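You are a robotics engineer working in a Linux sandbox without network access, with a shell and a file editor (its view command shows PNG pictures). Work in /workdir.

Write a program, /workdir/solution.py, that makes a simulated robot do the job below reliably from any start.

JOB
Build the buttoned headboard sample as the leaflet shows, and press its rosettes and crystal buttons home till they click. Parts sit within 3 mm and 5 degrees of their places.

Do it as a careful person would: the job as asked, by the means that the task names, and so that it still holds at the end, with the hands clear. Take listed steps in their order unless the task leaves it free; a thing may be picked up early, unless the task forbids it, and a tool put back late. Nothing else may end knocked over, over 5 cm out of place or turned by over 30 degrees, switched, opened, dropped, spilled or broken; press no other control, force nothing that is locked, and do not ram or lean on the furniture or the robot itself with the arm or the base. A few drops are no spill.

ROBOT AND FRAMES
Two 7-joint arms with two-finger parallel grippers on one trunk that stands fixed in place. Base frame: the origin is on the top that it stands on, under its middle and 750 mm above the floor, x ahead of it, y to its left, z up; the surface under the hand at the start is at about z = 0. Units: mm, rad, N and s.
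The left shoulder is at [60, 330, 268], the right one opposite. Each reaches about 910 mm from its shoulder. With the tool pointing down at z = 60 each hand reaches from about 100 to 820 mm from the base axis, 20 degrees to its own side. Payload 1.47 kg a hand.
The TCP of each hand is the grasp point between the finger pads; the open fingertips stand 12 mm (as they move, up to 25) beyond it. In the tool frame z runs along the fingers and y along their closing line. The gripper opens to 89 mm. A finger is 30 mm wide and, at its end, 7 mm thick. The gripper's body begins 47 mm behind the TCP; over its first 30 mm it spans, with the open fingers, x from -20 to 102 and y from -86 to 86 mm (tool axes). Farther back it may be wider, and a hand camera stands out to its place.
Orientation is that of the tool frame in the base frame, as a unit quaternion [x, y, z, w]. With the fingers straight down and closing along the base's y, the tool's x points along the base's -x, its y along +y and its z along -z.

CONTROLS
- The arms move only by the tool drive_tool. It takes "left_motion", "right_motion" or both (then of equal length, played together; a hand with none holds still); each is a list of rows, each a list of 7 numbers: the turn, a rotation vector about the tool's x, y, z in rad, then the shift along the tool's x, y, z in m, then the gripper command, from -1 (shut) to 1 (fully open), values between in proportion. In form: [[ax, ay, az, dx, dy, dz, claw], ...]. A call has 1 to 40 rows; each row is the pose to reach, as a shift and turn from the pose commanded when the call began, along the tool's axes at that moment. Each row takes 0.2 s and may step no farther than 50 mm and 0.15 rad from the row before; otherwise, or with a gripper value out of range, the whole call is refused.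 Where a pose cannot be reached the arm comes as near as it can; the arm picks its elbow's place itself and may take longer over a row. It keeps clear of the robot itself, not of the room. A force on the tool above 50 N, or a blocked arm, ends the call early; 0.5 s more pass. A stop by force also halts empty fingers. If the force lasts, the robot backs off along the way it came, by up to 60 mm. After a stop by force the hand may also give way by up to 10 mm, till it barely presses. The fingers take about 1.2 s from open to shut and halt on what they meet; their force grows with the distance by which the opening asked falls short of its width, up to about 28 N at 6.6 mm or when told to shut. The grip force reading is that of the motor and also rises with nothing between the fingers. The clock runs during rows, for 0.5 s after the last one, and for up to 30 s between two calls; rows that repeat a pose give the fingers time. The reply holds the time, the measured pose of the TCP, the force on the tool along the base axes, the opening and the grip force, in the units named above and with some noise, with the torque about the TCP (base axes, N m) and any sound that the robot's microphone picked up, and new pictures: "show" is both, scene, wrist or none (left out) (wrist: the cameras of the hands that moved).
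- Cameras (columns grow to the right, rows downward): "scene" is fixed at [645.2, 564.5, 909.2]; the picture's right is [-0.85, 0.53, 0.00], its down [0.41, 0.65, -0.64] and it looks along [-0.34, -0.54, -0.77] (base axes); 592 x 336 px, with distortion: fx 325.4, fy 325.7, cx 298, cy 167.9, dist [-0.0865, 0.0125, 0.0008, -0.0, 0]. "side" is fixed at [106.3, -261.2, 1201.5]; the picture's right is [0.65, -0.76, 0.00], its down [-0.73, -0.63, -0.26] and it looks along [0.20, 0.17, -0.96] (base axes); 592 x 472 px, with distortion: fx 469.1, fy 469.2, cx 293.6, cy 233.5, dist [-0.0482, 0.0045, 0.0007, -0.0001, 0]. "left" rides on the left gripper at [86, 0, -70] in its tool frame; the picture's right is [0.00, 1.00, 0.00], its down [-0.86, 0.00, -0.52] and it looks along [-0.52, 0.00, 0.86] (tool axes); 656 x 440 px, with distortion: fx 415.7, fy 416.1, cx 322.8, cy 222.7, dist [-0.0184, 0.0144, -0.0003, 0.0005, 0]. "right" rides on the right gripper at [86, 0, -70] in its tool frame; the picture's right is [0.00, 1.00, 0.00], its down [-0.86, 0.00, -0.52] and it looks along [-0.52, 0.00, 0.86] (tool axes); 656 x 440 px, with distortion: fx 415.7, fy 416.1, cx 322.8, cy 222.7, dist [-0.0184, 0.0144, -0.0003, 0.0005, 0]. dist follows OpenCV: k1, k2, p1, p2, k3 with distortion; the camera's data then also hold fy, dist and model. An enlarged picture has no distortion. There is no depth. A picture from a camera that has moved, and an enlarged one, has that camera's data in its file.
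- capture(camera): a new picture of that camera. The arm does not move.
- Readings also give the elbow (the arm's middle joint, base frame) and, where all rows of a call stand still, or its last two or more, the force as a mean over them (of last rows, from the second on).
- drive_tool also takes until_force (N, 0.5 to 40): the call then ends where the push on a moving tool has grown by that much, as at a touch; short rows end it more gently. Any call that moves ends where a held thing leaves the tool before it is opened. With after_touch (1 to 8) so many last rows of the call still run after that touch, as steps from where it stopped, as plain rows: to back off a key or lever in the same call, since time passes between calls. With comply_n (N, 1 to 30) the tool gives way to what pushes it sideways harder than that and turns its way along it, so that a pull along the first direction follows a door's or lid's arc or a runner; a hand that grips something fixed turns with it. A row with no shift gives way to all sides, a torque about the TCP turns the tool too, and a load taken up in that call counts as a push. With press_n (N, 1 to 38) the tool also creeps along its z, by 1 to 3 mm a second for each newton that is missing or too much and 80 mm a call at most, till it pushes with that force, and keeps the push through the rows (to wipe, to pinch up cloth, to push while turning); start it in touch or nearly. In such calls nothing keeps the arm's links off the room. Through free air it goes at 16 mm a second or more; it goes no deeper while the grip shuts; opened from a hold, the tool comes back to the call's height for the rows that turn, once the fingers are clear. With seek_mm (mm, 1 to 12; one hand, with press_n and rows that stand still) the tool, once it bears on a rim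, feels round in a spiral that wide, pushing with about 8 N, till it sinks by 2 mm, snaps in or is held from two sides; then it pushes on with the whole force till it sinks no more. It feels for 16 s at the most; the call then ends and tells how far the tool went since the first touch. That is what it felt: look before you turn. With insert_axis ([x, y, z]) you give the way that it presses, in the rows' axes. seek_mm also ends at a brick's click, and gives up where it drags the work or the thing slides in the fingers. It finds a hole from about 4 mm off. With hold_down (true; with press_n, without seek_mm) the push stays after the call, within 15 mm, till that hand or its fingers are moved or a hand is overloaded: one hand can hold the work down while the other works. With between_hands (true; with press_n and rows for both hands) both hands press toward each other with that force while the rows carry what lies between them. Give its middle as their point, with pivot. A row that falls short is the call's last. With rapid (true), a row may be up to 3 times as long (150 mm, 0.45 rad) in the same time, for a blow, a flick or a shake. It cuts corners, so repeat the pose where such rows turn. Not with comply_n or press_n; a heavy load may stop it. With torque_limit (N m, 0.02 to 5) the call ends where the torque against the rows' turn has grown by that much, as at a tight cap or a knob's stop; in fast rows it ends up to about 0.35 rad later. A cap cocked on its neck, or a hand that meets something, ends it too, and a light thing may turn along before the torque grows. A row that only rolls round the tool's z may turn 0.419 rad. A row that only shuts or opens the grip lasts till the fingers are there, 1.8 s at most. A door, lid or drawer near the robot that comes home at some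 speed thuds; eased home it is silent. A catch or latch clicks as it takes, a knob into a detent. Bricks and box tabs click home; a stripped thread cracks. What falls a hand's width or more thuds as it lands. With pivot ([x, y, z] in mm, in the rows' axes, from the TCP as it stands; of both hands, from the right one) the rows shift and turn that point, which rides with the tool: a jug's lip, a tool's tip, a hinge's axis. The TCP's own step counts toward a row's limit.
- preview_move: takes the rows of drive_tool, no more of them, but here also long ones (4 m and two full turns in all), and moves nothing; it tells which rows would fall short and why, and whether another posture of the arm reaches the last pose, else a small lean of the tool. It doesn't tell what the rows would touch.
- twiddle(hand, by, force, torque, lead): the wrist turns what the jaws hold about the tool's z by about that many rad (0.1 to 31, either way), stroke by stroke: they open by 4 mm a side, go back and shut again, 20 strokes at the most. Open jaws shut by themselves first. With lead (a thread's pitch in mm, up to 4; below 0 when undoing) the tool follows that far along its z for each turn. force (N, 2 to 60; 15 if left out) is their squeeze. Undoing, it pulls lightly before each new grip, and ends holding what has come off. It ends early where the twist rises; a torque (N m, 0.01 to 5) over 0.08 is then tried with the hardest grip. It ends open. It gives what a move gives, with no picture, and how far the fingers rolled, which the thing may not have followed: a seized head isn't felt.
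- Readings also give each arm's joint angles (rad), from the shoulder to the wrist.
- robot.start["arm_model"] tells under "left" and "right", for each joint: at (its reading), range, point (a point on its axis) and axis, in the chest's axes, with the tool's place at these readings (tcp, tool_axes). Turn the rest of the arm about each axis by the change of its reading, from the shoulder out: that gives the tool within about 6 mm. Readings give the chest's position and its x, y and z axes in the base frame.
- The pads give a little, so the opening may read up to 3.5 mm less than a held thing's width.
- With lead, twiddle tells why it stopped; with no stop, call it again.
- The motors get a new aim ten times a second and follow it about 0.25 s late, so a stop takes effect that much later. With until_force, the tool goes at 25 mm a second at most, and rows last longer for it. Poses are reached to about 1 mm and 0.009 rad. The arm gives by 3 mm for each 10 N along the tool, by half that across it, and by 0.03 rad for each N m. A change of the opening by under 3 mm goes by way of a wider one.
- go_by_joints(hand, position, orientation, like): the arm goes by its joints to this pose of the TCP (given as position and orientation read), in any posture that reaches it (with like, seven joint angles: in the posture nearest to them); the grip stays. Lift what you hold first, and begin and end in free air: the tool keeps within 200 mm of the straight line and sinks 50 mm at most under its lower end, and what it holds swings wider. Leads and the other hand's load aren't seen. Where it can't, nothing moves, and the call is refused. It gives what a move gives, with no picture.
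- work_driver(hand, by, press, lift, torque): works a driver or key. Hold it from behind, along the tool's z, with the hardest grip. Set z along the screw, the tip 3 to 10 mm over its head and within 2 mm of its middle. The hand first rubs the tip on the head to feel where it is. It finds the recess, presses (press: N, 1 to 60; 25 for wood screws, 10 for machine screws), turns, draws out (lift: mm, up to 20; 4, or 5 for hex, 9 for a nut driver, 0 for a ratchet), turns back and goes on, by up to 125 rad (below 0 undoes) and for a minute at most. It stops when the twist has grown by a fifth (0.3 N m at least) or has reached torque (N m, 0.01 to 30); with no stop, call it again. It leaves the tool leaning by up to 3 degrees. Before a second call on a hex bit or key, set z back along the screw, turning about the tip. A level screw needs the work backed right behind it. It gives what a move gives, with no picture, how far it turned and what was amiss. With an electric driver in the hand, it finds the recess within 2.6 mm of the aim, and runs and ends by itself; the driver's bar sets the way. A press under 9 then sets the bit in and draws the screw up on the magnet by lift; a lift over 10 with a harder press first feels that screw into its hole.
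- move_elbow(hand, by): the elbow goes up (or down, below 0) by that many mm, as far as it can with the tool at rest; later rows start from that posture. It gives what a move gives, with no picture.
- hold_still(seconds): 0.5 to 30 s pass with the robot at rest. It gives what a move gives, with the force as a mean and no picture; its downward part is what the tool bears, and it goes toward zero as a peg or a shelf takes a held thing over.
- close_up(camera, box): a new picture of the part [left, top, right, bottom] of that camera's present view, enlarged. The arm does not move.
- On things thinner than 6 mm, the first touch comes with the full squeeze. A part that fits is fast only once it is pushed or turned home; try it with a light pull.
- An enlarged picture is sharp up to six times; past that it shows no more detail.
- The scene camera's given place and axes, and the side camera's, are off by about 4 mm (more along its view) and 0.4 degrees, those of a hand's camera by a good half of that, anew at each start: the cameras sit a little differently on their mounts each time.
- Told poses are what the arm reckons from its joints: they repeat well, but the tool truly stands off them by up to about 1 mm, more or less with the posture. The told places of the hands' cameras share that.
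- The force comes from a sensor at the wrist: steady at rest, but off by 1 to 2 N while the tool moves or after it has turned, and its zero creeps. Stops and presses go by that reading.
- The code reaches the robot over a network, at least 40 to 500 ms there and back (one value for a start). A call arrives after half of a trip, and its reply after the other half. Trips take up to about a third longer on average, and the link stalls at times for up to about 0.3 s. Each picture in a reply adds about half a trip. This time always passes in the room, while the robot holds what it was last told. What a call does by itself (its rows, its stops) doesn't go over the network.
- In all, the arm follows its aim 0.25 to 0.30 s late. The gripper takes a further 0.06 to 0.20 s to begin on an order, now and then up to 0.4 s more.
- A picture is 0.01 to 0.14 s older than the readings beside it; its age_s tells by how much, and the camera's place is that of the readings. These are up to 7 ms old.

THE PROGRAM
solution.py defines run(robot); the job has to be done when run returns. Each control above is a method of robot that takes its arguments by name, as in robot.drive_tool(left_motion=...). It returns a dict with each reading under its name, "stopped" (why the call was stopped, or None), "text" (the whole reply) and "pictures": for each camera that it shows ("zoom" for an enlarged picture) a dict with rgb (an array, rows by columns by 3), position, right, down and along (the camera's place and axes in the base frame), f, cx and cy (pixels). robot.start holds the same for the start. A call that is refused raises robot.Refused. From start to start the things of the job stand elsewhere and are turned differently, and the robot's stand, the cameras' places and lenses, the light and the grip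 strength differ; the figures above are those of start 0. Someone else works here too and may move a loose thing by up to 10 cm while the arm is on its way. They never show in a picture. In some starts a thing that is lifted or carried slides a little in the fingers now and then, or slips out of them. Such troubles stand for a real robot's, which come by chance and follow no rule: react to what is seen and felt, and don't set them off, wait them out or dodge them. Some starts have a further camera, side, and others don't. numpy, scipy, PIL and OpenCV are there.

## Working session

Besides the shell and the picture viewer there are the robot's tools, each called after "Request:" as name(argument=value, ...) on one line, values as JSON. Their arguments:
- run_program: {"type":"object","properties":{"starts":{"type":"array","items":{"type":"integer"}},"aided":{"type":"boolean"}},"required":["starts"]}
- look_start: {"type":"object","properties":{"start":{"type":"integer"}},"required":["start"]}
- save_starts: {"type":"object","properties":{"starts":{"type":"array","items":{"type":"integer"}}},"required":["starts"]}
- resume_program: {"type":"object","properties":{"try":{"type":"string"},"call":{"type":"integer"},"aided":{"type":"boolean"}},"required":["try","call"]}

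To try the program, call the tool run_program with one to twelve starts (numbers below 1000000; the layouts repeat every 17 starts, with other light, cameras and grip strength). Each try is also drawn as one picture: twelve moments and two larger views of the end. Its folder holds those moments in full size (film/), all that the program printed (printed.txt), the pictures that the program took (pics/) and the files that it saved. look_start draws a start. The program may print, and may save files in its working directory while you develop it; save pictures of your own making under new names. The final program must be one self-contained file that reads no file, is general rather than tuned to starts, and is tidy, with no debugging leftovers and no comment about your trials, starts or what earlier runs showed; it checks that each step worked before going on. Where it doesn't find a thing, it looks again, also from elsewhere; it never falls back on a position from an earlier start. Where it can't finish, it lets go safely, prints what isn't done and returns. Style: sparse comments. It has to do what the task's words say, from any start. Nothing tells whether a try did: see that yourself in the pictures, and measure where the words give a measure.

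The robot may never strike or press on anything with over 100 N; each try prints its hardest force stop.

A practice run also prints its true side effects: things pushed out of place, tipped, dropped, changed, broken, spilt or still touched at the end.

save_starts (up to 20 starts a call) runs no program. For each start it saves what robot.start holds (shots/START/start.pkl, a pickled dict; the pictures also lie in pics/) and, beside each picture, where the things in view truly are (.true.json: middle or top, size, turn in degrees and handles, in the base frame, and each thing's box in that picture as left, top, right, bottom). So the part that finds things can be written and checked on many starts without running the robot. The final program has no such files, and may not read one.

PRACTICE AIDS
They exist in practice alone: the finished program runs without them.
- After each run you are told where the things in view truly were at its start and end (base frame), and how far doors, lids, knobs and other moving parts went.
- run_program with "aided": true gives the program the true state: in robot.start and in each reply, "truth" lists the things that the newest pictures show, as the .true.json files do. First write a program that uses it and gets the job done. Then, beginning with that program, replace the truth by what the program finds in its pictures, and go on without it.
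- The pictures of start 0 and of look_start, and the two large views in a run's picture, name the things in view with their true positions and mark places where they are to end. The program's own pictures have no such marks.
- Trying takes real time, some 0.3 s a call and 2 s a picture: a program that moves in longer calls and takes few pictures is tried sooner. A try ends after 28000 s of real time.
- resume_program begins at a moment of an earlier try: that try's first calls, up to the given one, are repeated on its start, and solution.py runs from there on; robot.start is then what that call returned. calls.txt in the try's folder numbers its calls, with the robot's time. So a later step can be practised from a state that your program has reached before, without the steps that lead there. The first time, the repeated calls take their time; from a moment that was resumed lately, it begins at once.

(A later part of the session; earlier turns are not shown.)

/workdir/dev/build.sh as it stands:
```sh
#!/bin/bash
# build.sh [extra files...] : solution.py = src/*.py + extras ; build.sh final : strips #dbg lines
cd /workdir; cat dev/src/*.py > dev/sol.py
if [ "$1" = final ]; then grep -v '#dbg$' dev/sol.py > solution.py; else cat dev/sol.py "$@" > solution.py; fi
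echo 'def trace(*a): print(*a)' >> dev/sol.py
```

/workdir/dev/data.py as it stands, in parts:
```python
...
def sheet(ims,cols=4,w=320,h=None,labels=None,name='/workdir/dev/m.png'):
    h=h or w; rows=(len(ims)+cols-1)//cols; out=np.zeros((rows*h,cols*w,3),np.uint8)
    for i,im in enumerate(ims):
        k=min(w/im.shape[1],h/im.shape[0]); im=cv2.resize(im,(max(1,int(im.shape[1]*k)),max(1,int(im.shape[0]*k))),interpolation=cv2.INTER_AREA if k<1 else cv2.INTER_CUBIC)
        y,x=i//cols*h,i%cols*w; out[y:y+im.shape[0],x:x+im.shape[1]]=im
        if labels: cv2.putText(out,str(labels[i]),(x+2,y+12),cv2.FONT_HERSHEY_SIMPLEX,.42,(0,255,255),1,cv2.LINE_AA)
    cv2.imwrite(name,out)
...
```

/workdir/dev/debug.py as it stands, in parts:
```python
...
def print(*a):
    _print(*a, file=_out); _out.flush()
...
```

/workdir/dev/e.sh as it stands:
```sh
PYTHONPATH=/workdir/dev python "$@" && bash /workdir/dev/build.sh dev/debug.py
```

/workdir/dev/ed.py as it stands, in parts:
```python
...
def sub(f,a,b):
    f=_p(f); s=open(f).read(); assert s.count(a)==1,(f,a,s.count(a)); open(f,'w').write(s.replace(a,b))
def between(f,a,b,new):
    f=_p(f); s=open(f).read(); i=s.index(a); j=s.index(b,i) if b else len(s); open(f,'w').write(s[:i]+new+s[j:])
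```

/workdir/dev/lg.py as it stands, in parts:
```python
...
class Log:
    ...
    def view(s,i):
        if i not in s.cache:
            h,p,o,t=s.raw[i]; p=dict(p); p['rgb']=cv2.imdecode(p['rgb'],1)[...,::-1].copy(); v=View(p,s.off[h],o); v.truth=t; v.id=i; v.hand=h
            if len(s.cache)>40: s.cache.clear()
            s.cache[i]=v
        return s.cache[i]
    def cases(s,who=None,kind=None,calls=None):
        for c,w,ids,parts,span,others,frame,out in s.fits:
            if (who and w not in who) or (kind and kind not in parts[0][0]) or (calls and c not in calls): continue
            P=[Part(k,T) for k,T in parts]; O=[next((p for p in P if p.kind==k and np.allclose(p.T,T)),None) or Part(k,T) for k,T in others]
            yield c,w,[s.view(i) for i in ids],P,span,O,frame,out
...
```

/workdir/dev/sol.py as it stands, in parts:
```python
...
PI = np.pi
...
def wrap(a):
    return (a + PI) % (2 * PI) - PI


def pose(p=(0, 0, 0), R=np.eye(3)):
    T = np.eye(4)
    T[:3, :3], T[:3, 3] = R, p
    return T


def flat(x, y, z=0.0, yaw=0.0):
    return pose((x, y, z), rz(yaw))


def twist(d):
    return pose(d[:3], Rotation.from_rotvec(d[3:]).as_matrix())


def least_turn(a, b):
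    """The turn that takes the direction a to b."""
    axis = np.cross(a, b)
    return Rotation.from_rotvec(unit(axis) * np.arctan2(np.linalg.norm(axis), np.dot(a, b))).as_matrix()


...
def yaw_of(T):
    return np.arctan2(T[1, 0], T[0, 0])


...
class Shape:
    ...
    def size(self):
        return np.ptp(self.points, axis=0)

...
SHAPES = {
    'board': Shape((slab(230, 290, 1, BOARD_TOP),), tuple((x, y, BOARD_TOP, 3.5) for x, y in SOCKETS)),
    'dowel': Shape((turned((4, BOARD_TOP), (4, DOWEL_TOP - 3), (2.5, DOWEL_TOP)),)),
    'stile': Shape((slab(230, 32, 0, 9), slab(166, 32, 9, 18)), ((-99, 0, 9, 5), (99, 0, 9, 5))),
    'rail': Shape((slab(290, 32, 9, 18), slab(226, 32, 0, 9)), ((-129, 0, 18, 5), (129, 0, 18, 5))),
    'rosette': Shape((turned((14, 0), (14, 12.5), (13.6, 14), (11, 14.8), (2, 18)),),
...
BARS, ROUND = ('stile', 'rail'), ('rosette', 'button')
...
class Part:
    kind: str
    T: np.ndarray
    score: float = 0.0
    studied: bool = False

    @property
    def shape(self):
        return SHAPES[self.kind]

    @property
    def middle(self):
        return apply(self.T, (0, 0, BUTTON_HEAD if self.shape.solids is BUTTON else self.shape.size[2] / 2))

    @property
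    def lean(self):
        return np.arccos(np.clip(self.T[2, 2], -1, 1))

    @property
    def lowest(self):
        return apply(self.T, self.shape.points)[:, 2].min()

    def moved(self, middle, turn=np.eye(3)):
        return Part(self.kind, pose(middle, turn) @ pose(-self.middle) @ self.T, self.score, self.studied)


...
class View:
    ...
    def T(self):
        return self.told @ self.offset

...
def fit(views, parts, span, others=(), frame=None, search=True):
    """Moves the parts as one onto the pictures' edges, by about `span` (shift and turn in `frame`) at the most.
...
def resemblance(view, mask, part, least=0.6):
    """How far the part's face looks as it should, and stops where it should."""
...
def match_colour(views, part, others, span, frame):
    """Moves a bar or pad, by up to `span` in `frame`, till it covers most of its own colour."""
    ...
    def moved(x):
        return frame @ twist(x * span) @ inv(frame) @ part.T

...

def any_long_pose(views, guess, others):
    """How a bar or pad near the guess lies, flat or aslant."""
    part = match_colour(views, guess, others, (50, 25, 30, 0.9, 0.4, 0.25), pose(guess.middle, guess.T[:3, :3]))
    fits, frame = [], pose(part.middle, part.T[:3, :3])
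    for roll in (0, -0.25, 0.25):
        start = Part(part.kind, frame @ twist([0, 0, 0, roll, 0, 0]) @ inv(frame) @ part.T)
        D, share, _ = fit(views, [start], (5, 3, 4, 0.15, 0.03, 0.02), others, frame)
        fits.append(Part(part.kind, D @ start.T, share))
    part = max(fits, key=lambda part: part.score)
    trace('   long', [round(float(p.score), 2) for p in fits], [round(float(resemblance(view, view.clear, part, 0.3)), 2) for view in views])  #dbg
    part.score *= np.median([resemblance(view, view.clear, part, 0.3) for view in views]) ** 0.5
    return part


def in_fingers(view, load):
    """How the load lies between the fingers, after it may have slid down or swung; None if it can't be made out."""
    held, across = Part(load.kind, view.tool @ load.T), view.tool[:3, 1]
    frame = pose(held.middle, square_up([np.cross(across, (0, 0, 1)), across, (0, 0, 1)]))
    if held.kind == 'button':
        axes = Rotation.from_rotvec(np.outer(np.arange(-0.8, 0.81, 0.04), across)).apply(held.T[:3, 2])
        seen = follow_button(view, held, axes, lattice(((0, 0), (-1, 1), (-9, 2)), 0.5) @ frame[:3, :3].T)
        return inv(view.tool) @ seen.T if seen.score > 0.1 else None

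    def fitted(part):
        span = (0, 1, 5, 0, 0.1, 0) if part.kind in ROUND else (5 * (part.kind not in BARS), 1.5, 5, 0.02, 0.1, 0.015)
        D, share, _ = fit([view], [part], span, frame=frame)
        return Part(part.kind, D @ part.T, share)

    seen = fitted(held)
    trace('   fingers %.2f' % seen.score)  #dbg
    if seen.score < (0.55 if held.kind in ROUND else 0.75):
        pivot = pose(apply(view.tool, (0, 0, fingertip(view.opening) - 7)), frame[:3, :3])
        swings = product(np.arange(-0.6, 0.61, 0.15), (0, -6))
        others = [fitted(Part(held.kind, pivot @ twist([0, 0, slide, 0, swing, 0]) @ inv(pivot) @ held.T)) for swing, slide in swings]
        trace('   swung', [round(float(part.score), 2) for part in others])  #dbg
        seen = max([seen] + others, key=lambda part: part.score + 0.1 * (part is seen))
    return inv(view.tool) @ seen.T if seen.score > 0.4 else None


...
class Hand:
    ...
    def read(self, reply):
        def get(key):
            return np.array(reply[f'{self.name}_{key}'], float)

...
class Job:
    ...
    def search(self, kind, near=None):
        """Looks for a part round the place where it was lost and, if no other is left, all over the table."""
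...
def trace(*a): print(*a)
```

View /workdir/runs/021_start26/film.png

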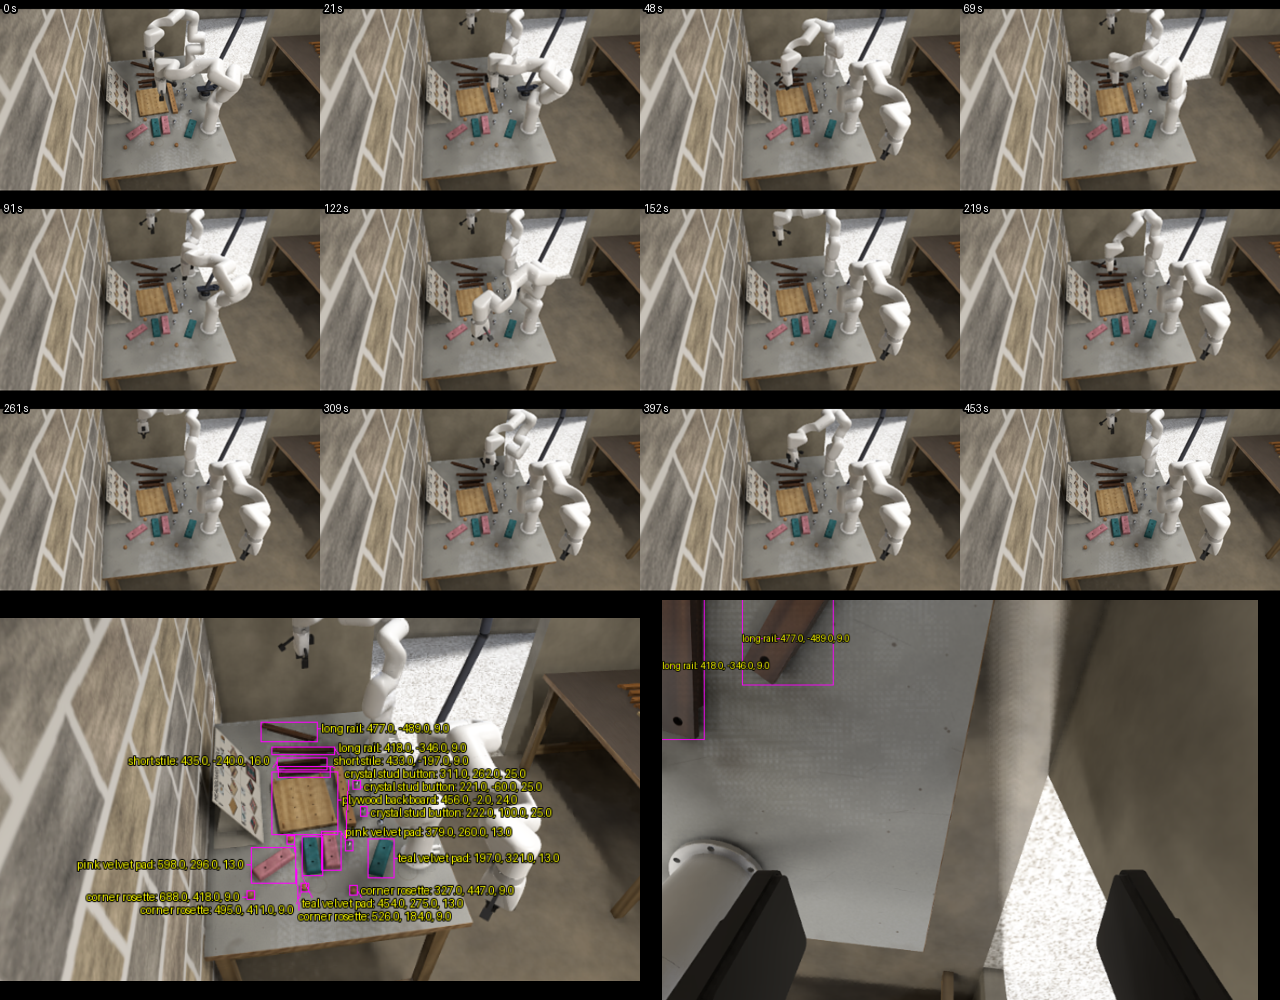

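```bash
cd /workdir/dev
python - <<'EOF'
from lg import *
L=Log('021_start25'); ids=[i for i in L.raw if 110<=i<=118][:2]+[147,224]
ims=[L.view(i).rgb[...,::-1] for i in ids]; lab=ids[:]
L=Log('021_start24'); ids=[i for i in L.raw if 294<=i<=302][:2]
ims+=[L.view(i).rgb[...,::-1] for i in ids]; lab+=ids
sheet(ims,2,656,440,lab)
EOF
```

```text
(no output)
```

View /workdir/dev/m.png

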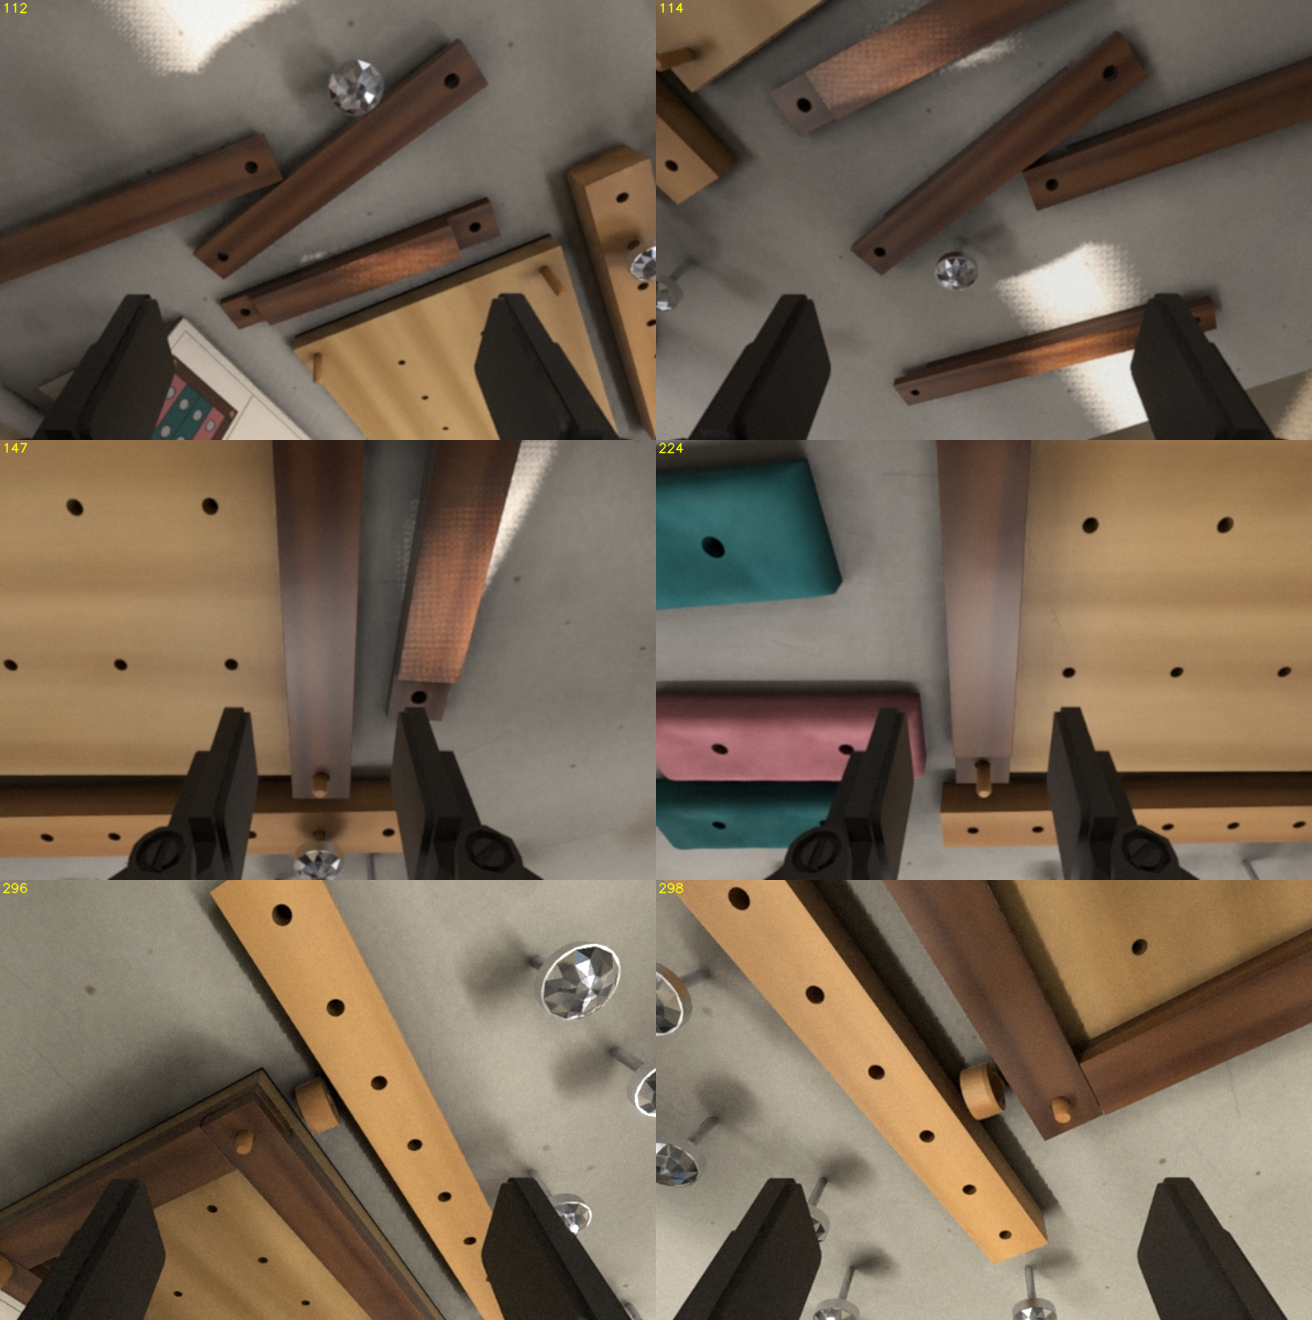

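```bash
cd /workdir/dev; cat > /tmp/e1.py <<'EOF'
from ed import *
sub('a_', "def least_turn(", '''def rolled(a):
    return twist([0, 0, 0, a, 0, 0])


def least_turn(''')
sub('b_', '''    @property
    def lowest(self):''', '''    @property
    def upper_side(self):
        """Which of a long part's sides is up, in quarter turns from its top."""
        return 0 if self.kind in ROUND else round(np.arctan2(*self.T[2, 1:3]) * 2 / PI)

    @property
    def lowest(self):''')
between('f_', "def any_long_pose(", "def in_fingers(", '''def any_long_pose(views, guess, others):
    """How a bar or pad near the guess lies, on whichever side that is."""
    fits = []
    for side in (0, PI / 2):
        start = guess.moved(guess.middle, Rotation.from_rotvec(side * guess.T[:3, 0]).as_matrix())
        rough = match_colour(views, start, others, (50, 25, 30, 0.8, 0.4, 0.25), pose(guess.middle, guess.T[:3, :3]))
        along = rough.T[:3, 0]
        level = -wrap(4 * np.arctan2(*rough.T[2, 1:3])) / 4
        for roll, flip in product((level, 0, -0.25, 0.25), (0, PI)):
            start = rough.moved(rough.middle, Rotation.from_rotvec((roll + flip) * along).as_matrix())
            D, share, _ = fit(views, [start], (5, 4, 4, 0.15, 0.03, 0.02), others, pose(rough.middle, rough.T[:3, :3]))
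            fits.append(Part(guess.kind, D @ start.T, share))
    part = max(fits, key=lambda part: part.score)
    trace('   long', [round(max([float(p.score) for p in fits if p.upper_side % 4 == k], default=0), 2) for k in range(4)], [round(float(resemblance(view, view.clear, part, 0.3)), 2) for view in views])  #dbg
    part.score *= np.median([resemblance(view, view.clear, part, 0.3) for view in views]) ** 0.5
    return part


''')
EOF
cat ed.py; bash e.sh /tmp/e1.py
cat > t34.py <<'EOF'
"""re-run the logged long studies"""
from lg import *
import re,time
np.set_printoptions(precision=1,suppress=True)
for run in sys.argv[1:]:
    L=Log(run); seen=set(); txt=open(f'/workdir/runs/{run}/trace.txt').read()
    for c,w,V,P,span,O,frame,out in L.cases(who=['any_long_pose']):
        if c in seen or len(seen)>=(3 if '25' in run else 9): continue
        seen.add(c); m=re.search(r'\[%d\] study \D+\[([^\]]*)\] (.*)'%c,txt); mid=np.array(m.group(1).split(),float); k=P[0].kind
        g=Part(k,flat(mid[0],mid[1],mid[2]-SHAPES[k].size[2]/2,yaw_of(P[0].T)+.02)); t=time.time()
        p=any_long_pose(V,g,O); tr=[(x.get('centre',x.get('middle'))) for v in V[-1:] for x in v.truth or [] if k.split()[-1] in x['name'] and np.linalg.norm(np.array(x.get('centre',x.get('middle')))-p.middle)<25]
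        print(run,c,k,p.middle,'side',p.upper_side,'lean %.2f low %.1f score %.2f %.0fs'%(p.lean,p.lowest,p.score,time.time()-t),tr,flush=True)
EOF
(timeout 550 python t34.py 021_start21 021_start26 020_start3 020_start6 > a.txt 2>&1 &  timeout 550 python t34.py 021_start25 021_start29 021_start28 > b.txt 2>&1; wait); cat a.txt b.txt
```

```text
import glob
def _p(f): return glob.glob('/workdir/dev/src/'+f.replace('.py','')+'*.py')[0]
def sub(f,a,b):
    f=_p(f); s=open(f).read(); assert s.count(a)==1,(f,a,s.count(a)); open(f,'w').write(s.replace(a,b))
def between(f,a,b,new):
    f=_p(f); s=open(f).read(); i=s.index(a); j=s.index(b,i) if b else len(s); open(f,'w').write(s[:i]+new+s[j:])
   long [0.43, 0.84, 0.44, 0.69] [1.0, 1.0, 0.96, 1.0]
021_start21 207 rail [ 451.9 -376.4   15.6] side 1 lean 1.57 low -0.6 score 0.84 4s [[452.0, -377.0, 16.0]]
   long [0.52, 0.69, 0.6, 0.8] [1.0, 0.98, 0.71, 0.74]
021_start26 121 stile [ 435.3 -240.4   16.7] side -1 lean 1.57 low 0.3 score 0.74 4s [[435.0, -240.0, 16.0]]
   long [0.69, 0.55, 0.6, 0.62] [0.31, 0.24, 0.55, 0.27]
021_start26 129 stile [274.8 -32.7  15.5] side 0 lean 0.09 low 4.6 score 0.37 3s []
   long [0.3, 0.3, 0.31, 0.22] [0.2, 0.62, 0.51, 0.39]
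021_start26 137 stile [ 277.  -108.8    1.6] side 2 lean 2.42 low -29.2 score 0.21 4s []
   long [0.37, 0.64, 0.44, 0.84] [1.0, 0.99, 0.85, 0.92]
021_start26 175 stile [ 434.9 -240.5   16. ] side -1 lean 1.57 low -0.2 score 0.82 4s [[435.0, -240.0, 16.0]]
   long [0.85, 0.43, 0.7, 0.38] [0.31, 0.26, 0.51, 0.33]
021_start26 183 stile [274.5 -38.3  14. ] side 0 lean 0.09 low 0.5 score 0.48 4s []
   long [0.8, 0.4, 0.58, 0.29] [0.45, 0.19, 0.33, 0.23]
021_start26 191 stile [275.3 -56.2  11.9] side 0 lean 0.07 low -0.8 score 0.42 4s []
   long [0.78, 0, 0.74, 0] [1.0, 1.0, 0.99, 1.0]
020_start3 369 pink pad [319.8 400.4  12.8] side 0 lean 0.03 low -0.7 score 0.78 2s [[320.0, 400.0, 13.0]]
   long [0.78, 0.34, 0.68, 0.4] [1.0, 1.0, 1.0, 1.0]
020_start6 453 teal pad [466.7 -22.2  48.2] side 0 lean 0.01 low 34.6 score 0.78 3s [[466.0, -22.0, 47.0]]
   long [0.5, 0.49, 0.71, 0.43] [1.0, 0.98, 0.98, 0.99]
021_start25 118 stile [ 447.  -382.     8.7] side 2 lean 3.12 low -1.0 score 0.70 4s [[448.0, -382.0, 9.0]]
   long [0.7, 0.51, 0.6, 0.43] [0.5, 0.53, 0.49, 0.89]
021_start25 192 stile [ 482.5 -234.6   52.4] side 0 lean 0.06 low 36.0 score 0.51 4s [[484.0, -235.0, 53.0]]
   long [0.67, 0.47, 0.62, 0.41] [1.0, 1.0, 1.0, 1.0]
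021_start25 344 rail [ 542.6 -388.1    9. ] side 0 lean 0.00 low -0.1 score 0.67 2s [[543.0, -388.0, 9.0]]
   long [0.78, 0.57, 0.74, 0.49] [0.94, 0.63, 0.68, 0.67]
021_start29 131 stile [433.8 -83.5  26.9] side 0 lean 0.00 low 17.5 score 0.64 3s [[434.0, -84.0, 27.0]]
   long [0.73, 0.4, 0.61, 0.53] [0.58, 0.7, 1.0, 0.73]
021_start29 205 stile [ 439.9 -184.5    8.9] side 0 lean 0.00 low -0.5 score 0.62 4s [[440.0, -185.0, 9.0]]
   long [0.79, 0, 0.72, 0] [1.0, 1.0, 1.0, 0.99]
021_start28 217 rail [ 349.7 -196.4    8.9] side 0 lean 0.01 low -0.4 score 0.79 4s [[350.0, -196.0, 9.0]]
   long [0.65, 0.32, 0.61, 0.21] [1.0, 1.0, 1.0, 1.0]
021_start28 489 teal pad [450.4 224.8  31.4] side 0 lean 0.01 low 18.2 score 0.65 3s [[449.0, 225.0, 31.0]]
```

```bash
cd /workdir; ls; wc -l dev/src/*.py
```

```text
dev
pics
runs
shots
solution.py
start0
  123 dev/src/a_geometry.py
  119 dev/src/b_parts.py
   56 dev/src/c_hand_shape.py
   69 dev/src/d_view.py
  200 dev/src/e_fit.py
  254 dev/src/f_find.py
   69 dev/src/g_arm.py
  214 dev/src/h_plan.py
  185 dev/src/i_hand.py
  649 dev/src/j_job.py
 1938 total
```

```bash
cd /workdir; cat dev/src/a_*.py dev/src/b_*.py dev/src/c_*.py
```

```text
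"""Builds the buttoned headboard sample: stiles, rails, rosettes, pads and crystal buttons, in the leaflet's order."""
from collections import Counter
from contextlib import suppress
from dataclasses import dataclass
from functools import cached_property, lru_cache
from itertools import islice, product

import cv2
import numpy as np
from numpy.lib.stride_tricks import sliding_window_view
from scipy.ndimage import gaussian_filter1d, maximum_filter1d
from scipy.optimize import differential_evolution, least_squares, linear_sum_assignment
from scipy.spatial.transform import Rotation

PI = np.pi


# ---------------------------------------------------------------- poses

def rz(a):
    c, s, o = np.cos(a), np.sin(a), np.zeros(np.shape(a))
    return np.stack([c, -s, o, s, c, o, o, o, o + 1], -1).reshape(np.shape(a) + (3, 3))


def ry(a):
    c, s, o = np.cos(a), np.sin(a), np.zeros(np.shape(a))
    return np.stack([c, o, s, o, o + 1, o, -s, o, c], -1).reshape(np.shape(a) + (3, 3))


def wrap(a):
    return (a + PI) % (2 * PI) - PI


def pose(p=(0, 0, 0), R=np.eye(3)):
    T = np.eye(4)
    T[:3, :3], T[:3, 3] = R, p
    return T


def flat(x, y, z=0.0, yaw=0.0):
    return pose((x, y, z), rz(yaw))


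def twist(d):
    return pose(d[:3], Rotation.from_rotvec(d[3:]).as_matrix())


def rolled(a):
    return twist([0, 0, 0, a, 0, 0])


def least_turn(a, b):
    """The turn that takes the direction a to b."""
    axis = np.cross(a, b)
    return Rotation.from_rotvec(unit(axis) * np.arctan2(np.linalg.norm(axis), np.dot(a, b))).as_matrix()


def square_up(axes):
    u, _, vt = np.linalg.svd(np.array(axes, float).T)
    return u @ vt


def inv(T):
    return pose(-T[:3, :3].T @ T[:3, 3], T[:3, :3].T)


def apply(T, P):
    return np.asarray(P, float) @ T[:3, :3].T + T[:3, 3]


def raised(T, by):
    return pose((0, 0, by)) @ T


def yaw_of(T):
    return np.arctan2(T[1, 0], T[0, 0])


def turn_between(A, B):
    return Rotation.from_matrix(A[:3, :3].T @ B[:3, :3]).as_rotvec()


def apart(A, B):
    return np.linalg.norm(A[:2, 3] - B[:2, 3])


def downward(yaw, tilt=0.0):
    """Tool axes with the fingers down; a positive tilt lowers the camera."""
    return rz(yaw) @ ry(-tilt) @ np.diag([-1.0, 1.0, -1.0])


def box(xs, ys, zs):
    return np.array(list(product(xs, ys, zs)), float)


def lattice(spans, step):
    return box(*[np.linspace(a, b, int(np.ceil(abs(b - a) / step)) + 1) for a, b in spans])


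def slab(length, width, *zs):
    return box((-length / 2, length / 2), (-width / 2, width / 2), zs)


def ring(r, z, x=0.0, y=0.0, n=24):
    a = np.arange(n) * 2 * PI / n
    return np.stack([x + r * np.cos(a), y + r * np.sin(a), np.full(n, float(z))], 1)


def unit(v):
    return v / (np.linalg.norm(v, axis=-1, keepdims=True) + 1e-9)


def directions(count):
    """Evenly spread over a ball, from straight up to straight down."""
    k = np.arange(count)
    z = 1 - 2 * k / (count - 1)
    return np.stack([np.sqrt(1 - z * z) * np.cos(2.4 * k), np.sqrt(1 - z * z) * np.sin(2.4 * k), z], 1)


def turned(*profile, x=0.0, y=0.0):
    return np.vstack([ring(r, z, x, y) for r, z in profile])


# ---------------------------------------------------------------- the parts

@dataclass
class Shape:
    """A thing in its own axes (origin under its middle, x along it): convex solids, rims (x, y, z, radius) and creases."""
    solids: tuple = ()
    rims: tuple = ()
    creases: tuple = ()

    @cached_property
    def points(self):
        return np.vstack(self.solids)

    @cached_property
    def size(self):
        return np.ptp(self.points, axis=0)

    @cached_property
    def bounds(self):
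        """For each solid its box's middle, half size and the radius of its upright edges."""
        halves = [np.ptp(solid, axis=0) / 2 for solid in self.solids]
        return [(solid.min(0) + half, half, half[0] * (len(solid) >= 48)) for solid, half in zip(self.solids, halves)]

    @cached_property
    def cloud(self):
        cuts = [lattice(zip(middle - half, middle + half), 12) for middle, half, radius in self.bounds if not radius]
        return np.vstack(cuts or [self.points[::2]])


def round_crease(r, z, facing):
    """Points on a circular edge, its directions there, and which way (outward, upward) the surface faces."""
    points = ring(r, z, n=24 if r < 8 else 48)
    return np.stack([points, points * (1, 1, 0) @ rz(PI / 2).T / r, ring(*facing, n=len(points))])


def crystal_cut(girdle, star, table, apex):
    """The same for the edges between a crystal's facets."""
    a, b, c = ring(*girdle, n=12), ring(*star, n=24)[1::2], ring(*table, n=12)
    before = np.roll(b, 1, 0)
    edges = [(a, np.roll(a, 1, 0), 3), (a, b, 3), (a, before, 3), (b, before, 4), (c, b, 1), (c, before, 1),
             (c, np.roll(c, 1, 0), 2), (c, (0, 0, apex), 1)]
    marks = [(p + (q - p) * (k + 0.7) / (n + 0.4), q - p) for p, q, n in edges for k in range(n)]
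    points, along = (np.vstack(column) for column in zip(*marks))
    return np.stack([points, unit(along), unit(points - (0, 0, 28))])


BOARD_TOP, FRAME_TOP, DOWEL_TOP, PAD_TOP, PAD_DIMPLE, BUTTON_HEAD = 18.0, 36.0, 47.0, 43.0, 19.3, 40.25
DOWELS = list(product((-99.0, 99.0), (-129.0, 129.0)))
SOCKETS = list(product((38.0, -38.0), (-84.75, -28.25, 28.25, 84.75)))
PAD = Shape((np.vstack([slab(163, 56, 0), slab(161, 56, 15.2), slab(161, 53, 17.5), slab(156, 41, 22.5), slab(146, 32, 25)]),),
            ((-38, 0, PAD_DIMPLE, 4.65), (38, 0, PAD_DIMPLE, 4.65)))
BUTTON = (turned((7.5, 31), (15, 37), (15, 43.5), (10.3, 47.4), (4.9, 49.6)), turned((2.9, 0), (2.9, 31)))
SHAPES = {
    'board': Shape((slab(230, 290, 1, BOARD_TOP),), tuple((x, y, BOARD_TOP, 3.5) for x, y in SOCKETS)),
    'dowel': Shape((turned((4, BOARD_TOP), (4, DOWEL_TOP - 3), (2.5, DOWEL_TOP)),)),
    'stile': Shape((slab(230, 32, 0, 9), slab(166, 32, 9, 18)), ((-99, 0, 9, 5), (99, 0, 9, 5))),
    'rail': Shape((slab(290, 32, 9, 18), slab(226, 32, 0, 9)), ((-129, 0, 18, 5), (129, 0, 18, 5))),
    'rosette': Shape((turned((14, 0), (14, 12.5), (13.6, 14), (11, 14.8), (2, 18)),),
                     ((0, 0, 14, 13.6), (0, 0, 14.8, 11), (0, 0, 13.6, 9)),
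                     (round_crease(14, 0, (0.7, -0.7)), round_crease(4.3, 0, (0, -1)))),
    'pink pad': PAD,
    'teal pad': PAD,
    'button': Shape(BUTTON, ((0, 0, 43.5, 15), (0, 0, 43.5, 13.8))),
    'crystal': Shape(BUTTON, ((0, 0, 43.5, 15),),
                     (crystal_cut((14.3, 43.3), (10.5, 47.4), (5, 49.6), 50.2), round_crease(15, 37, (0.9, -0.43)),
                      round_crease(2.9, 0, (0, -1)))),
    'holder': Shape((slab(350, 40, 1, 26.5),), tuple((44 * i - 154, 0, 26.5, 4) for i in range(8))),
    'leaflet': Shape((box((0, 3), (-210, 210), (0, 310)),)),
    'arm base': Shape((turned((66, 0), (66, 330)), box((-125, -40), (-16, 16), (20, 60)))),
    'mast foot': Shape((turned((46, 0), (46, 102)), box((-130, 71), (-26, 26), (102, 122)))),
    'mast': Shape((turned((24, 0), (24, 700)),)),
    'wall': Shape((box((0, 300), (-2000, 2000), (-100, 1500)),)),
}
BARS, ROUND = ('stile', 'rail'), ('rosette', 'button')


@dataclass(eq=False)
class Part:
    kind: str
    T: np.ndarray
    score: float = 0.0
    studied: bool = False

    @property
    def shape(self):
        return SHAPES[self.kind]

    @property
    def middle(self):
        return apply(self.T, (0, 0, BUTTON_HEAD if self.shape.solids is BUTTON else self.shape.size[2] / 2))

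    @property
    def lean(self):
        return np.arccos(np.clip(self.T[2, 2], -1, 1))

    @property
    def upper_side(self):
        """Which of a long part's sides is up, in quarter turns from its top."""
        return 0 if self.kind in ROUND else round(np.arctan2(*self.T[2, 1:3]) * 2 / PI)

    @property
    def lowest(self):
        return apply(self.T, self.shape.points)[:, 2].min()

    def moved(self, middle, turn=np.eye(3)):
        return Part(self.kind, pose(middle, turn) @ pose(-self.middle) @ self.T, self.score, self.studied)


# Where each part belongs in the board's axes, in the leaflet's order.
SEATS = ([Part('stile', flat(0, y, BOARD_TOP)) for y in (129, -129)]
         + [Part('rail', flat(x, 0, BOARD_TOP, PI / 2)) for x in (99, -99)]
         + [Part('rosette', flat(x, y, FRAME_TOP)) for x, y in DOWELS]
         + [Part('pink pad', flat(0, y, BOARD_TOP)) for y in (84.75, -84.75)]
         + [Part('teal pad', flat(0, y, BOARD_TOP)) for y in (28.25, -28.25)]
         + [Part('button', flat(x, y, 6)) for x, y in SOCKETS])
ROBOT = [Part('arm base', flat(60, 330)), Part('arm base', flat(60, -330)), Part('mast foot', flat(0, 0)),
         Part('mast', pose((0, 0, 120), ry(-0.33)))]


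# ---------------------------------------------------------------- the hand's shape, and room for it

MOUNT = pose((85.7, 0, -70.26), square_up([(0, 1, 0), (-0.856, 0, -0.517), (-0.517, 0, 0.856)]))
FULL_OPENING, FINGER_HALF = 89.0, 15.5


def fingertip(opening):
    """How far the fingertips stand beyond the TCP; they swing on links 55 mm long."""
    return np.sqrt(55.0 ** 2 - (opening / 2 - 9.0) ** 2) - 30.0


def finger_blocks(opening, layers=((FINGER_HALF, 7.5, 0, 50), (9, 15, 9, 55))):
    tip = fingertip(opening)
    return [((-half, half), (side * opening / 2, side * (opening / 2 + thick)), (tip - top, tip - low))
            for side in (-1, 1) for half, thick, low, top in layers]


@lru_cache(None)
def finger_points(opening):
    return np.vstack([lattice(block, 8) for block in finger_blocks(opening)])


@lru_cache(None)
def body_points(opening):
    blocks = finger_blocks(opening, ((17, 26, 46, 70),)) + [
        ((-20, 20), (-60, 60), (-77, -47)), ((-36, 36), (-52, 52), (-150, -77)), ((62, 103), (-23, 23), (-100, -59))]
    return np.vstack([lattice(block, 24) for block in blocks] + [turned((45, -130), (58, -170), (58, -230), (58, -290))[::2]])


class Obstacles:
    def __init__(self, parts):
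        solids = [(inv(part.T @ pose(middle)), half, radius) for part in parts for middle, half, radius in part.shape.bounds]
        self.into, self.half, self.radius = (np.array(column) for column in zip(*solids))

    def distances(self, points, which):
        into, radius = self.into[which], self.radius[which, None]
        out = np.abs(points @ into[:, :3, :3].transpose(0, 2, 1) + into[:, None, :3, 3]) - self.half[which, None]
        x, y, z = out[..., 0] + radius, out[..., 1] + radius, out[..., 2]
        side = np.hypot(np.maximum(x, 0), np.maximum(y, 0)) + np.minimum(np.maximum(x, y), 0) - radius
        return np.hypot(np.maximum(side, 0), np.maximum(z, 0)) + np.minimum(np.maximum(side, z), 0)

    def gap(self, points):
        """How near the points come to any obstacle; 40 mm counts as far."""
        middle = points.mean(0)
        near = self.distances(middle[None], slice(None))[:, 0] < np.linalg.norm(points - middle, axis=1).max() + 40
        return self.distances(points, near).min(initial=40.0)

    def hand_gap(self, T, opening):
        """Room for the hand at T; its body needs more of it than the fingers do."""
        body = apply(T, body_points(opening))
        return min(self.gap(apply(T, finger_points(opening))), self.gap(body) - 3, body[:, 2].min() - 8)


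COLUMNS = Obstacles(ROBOT)
```

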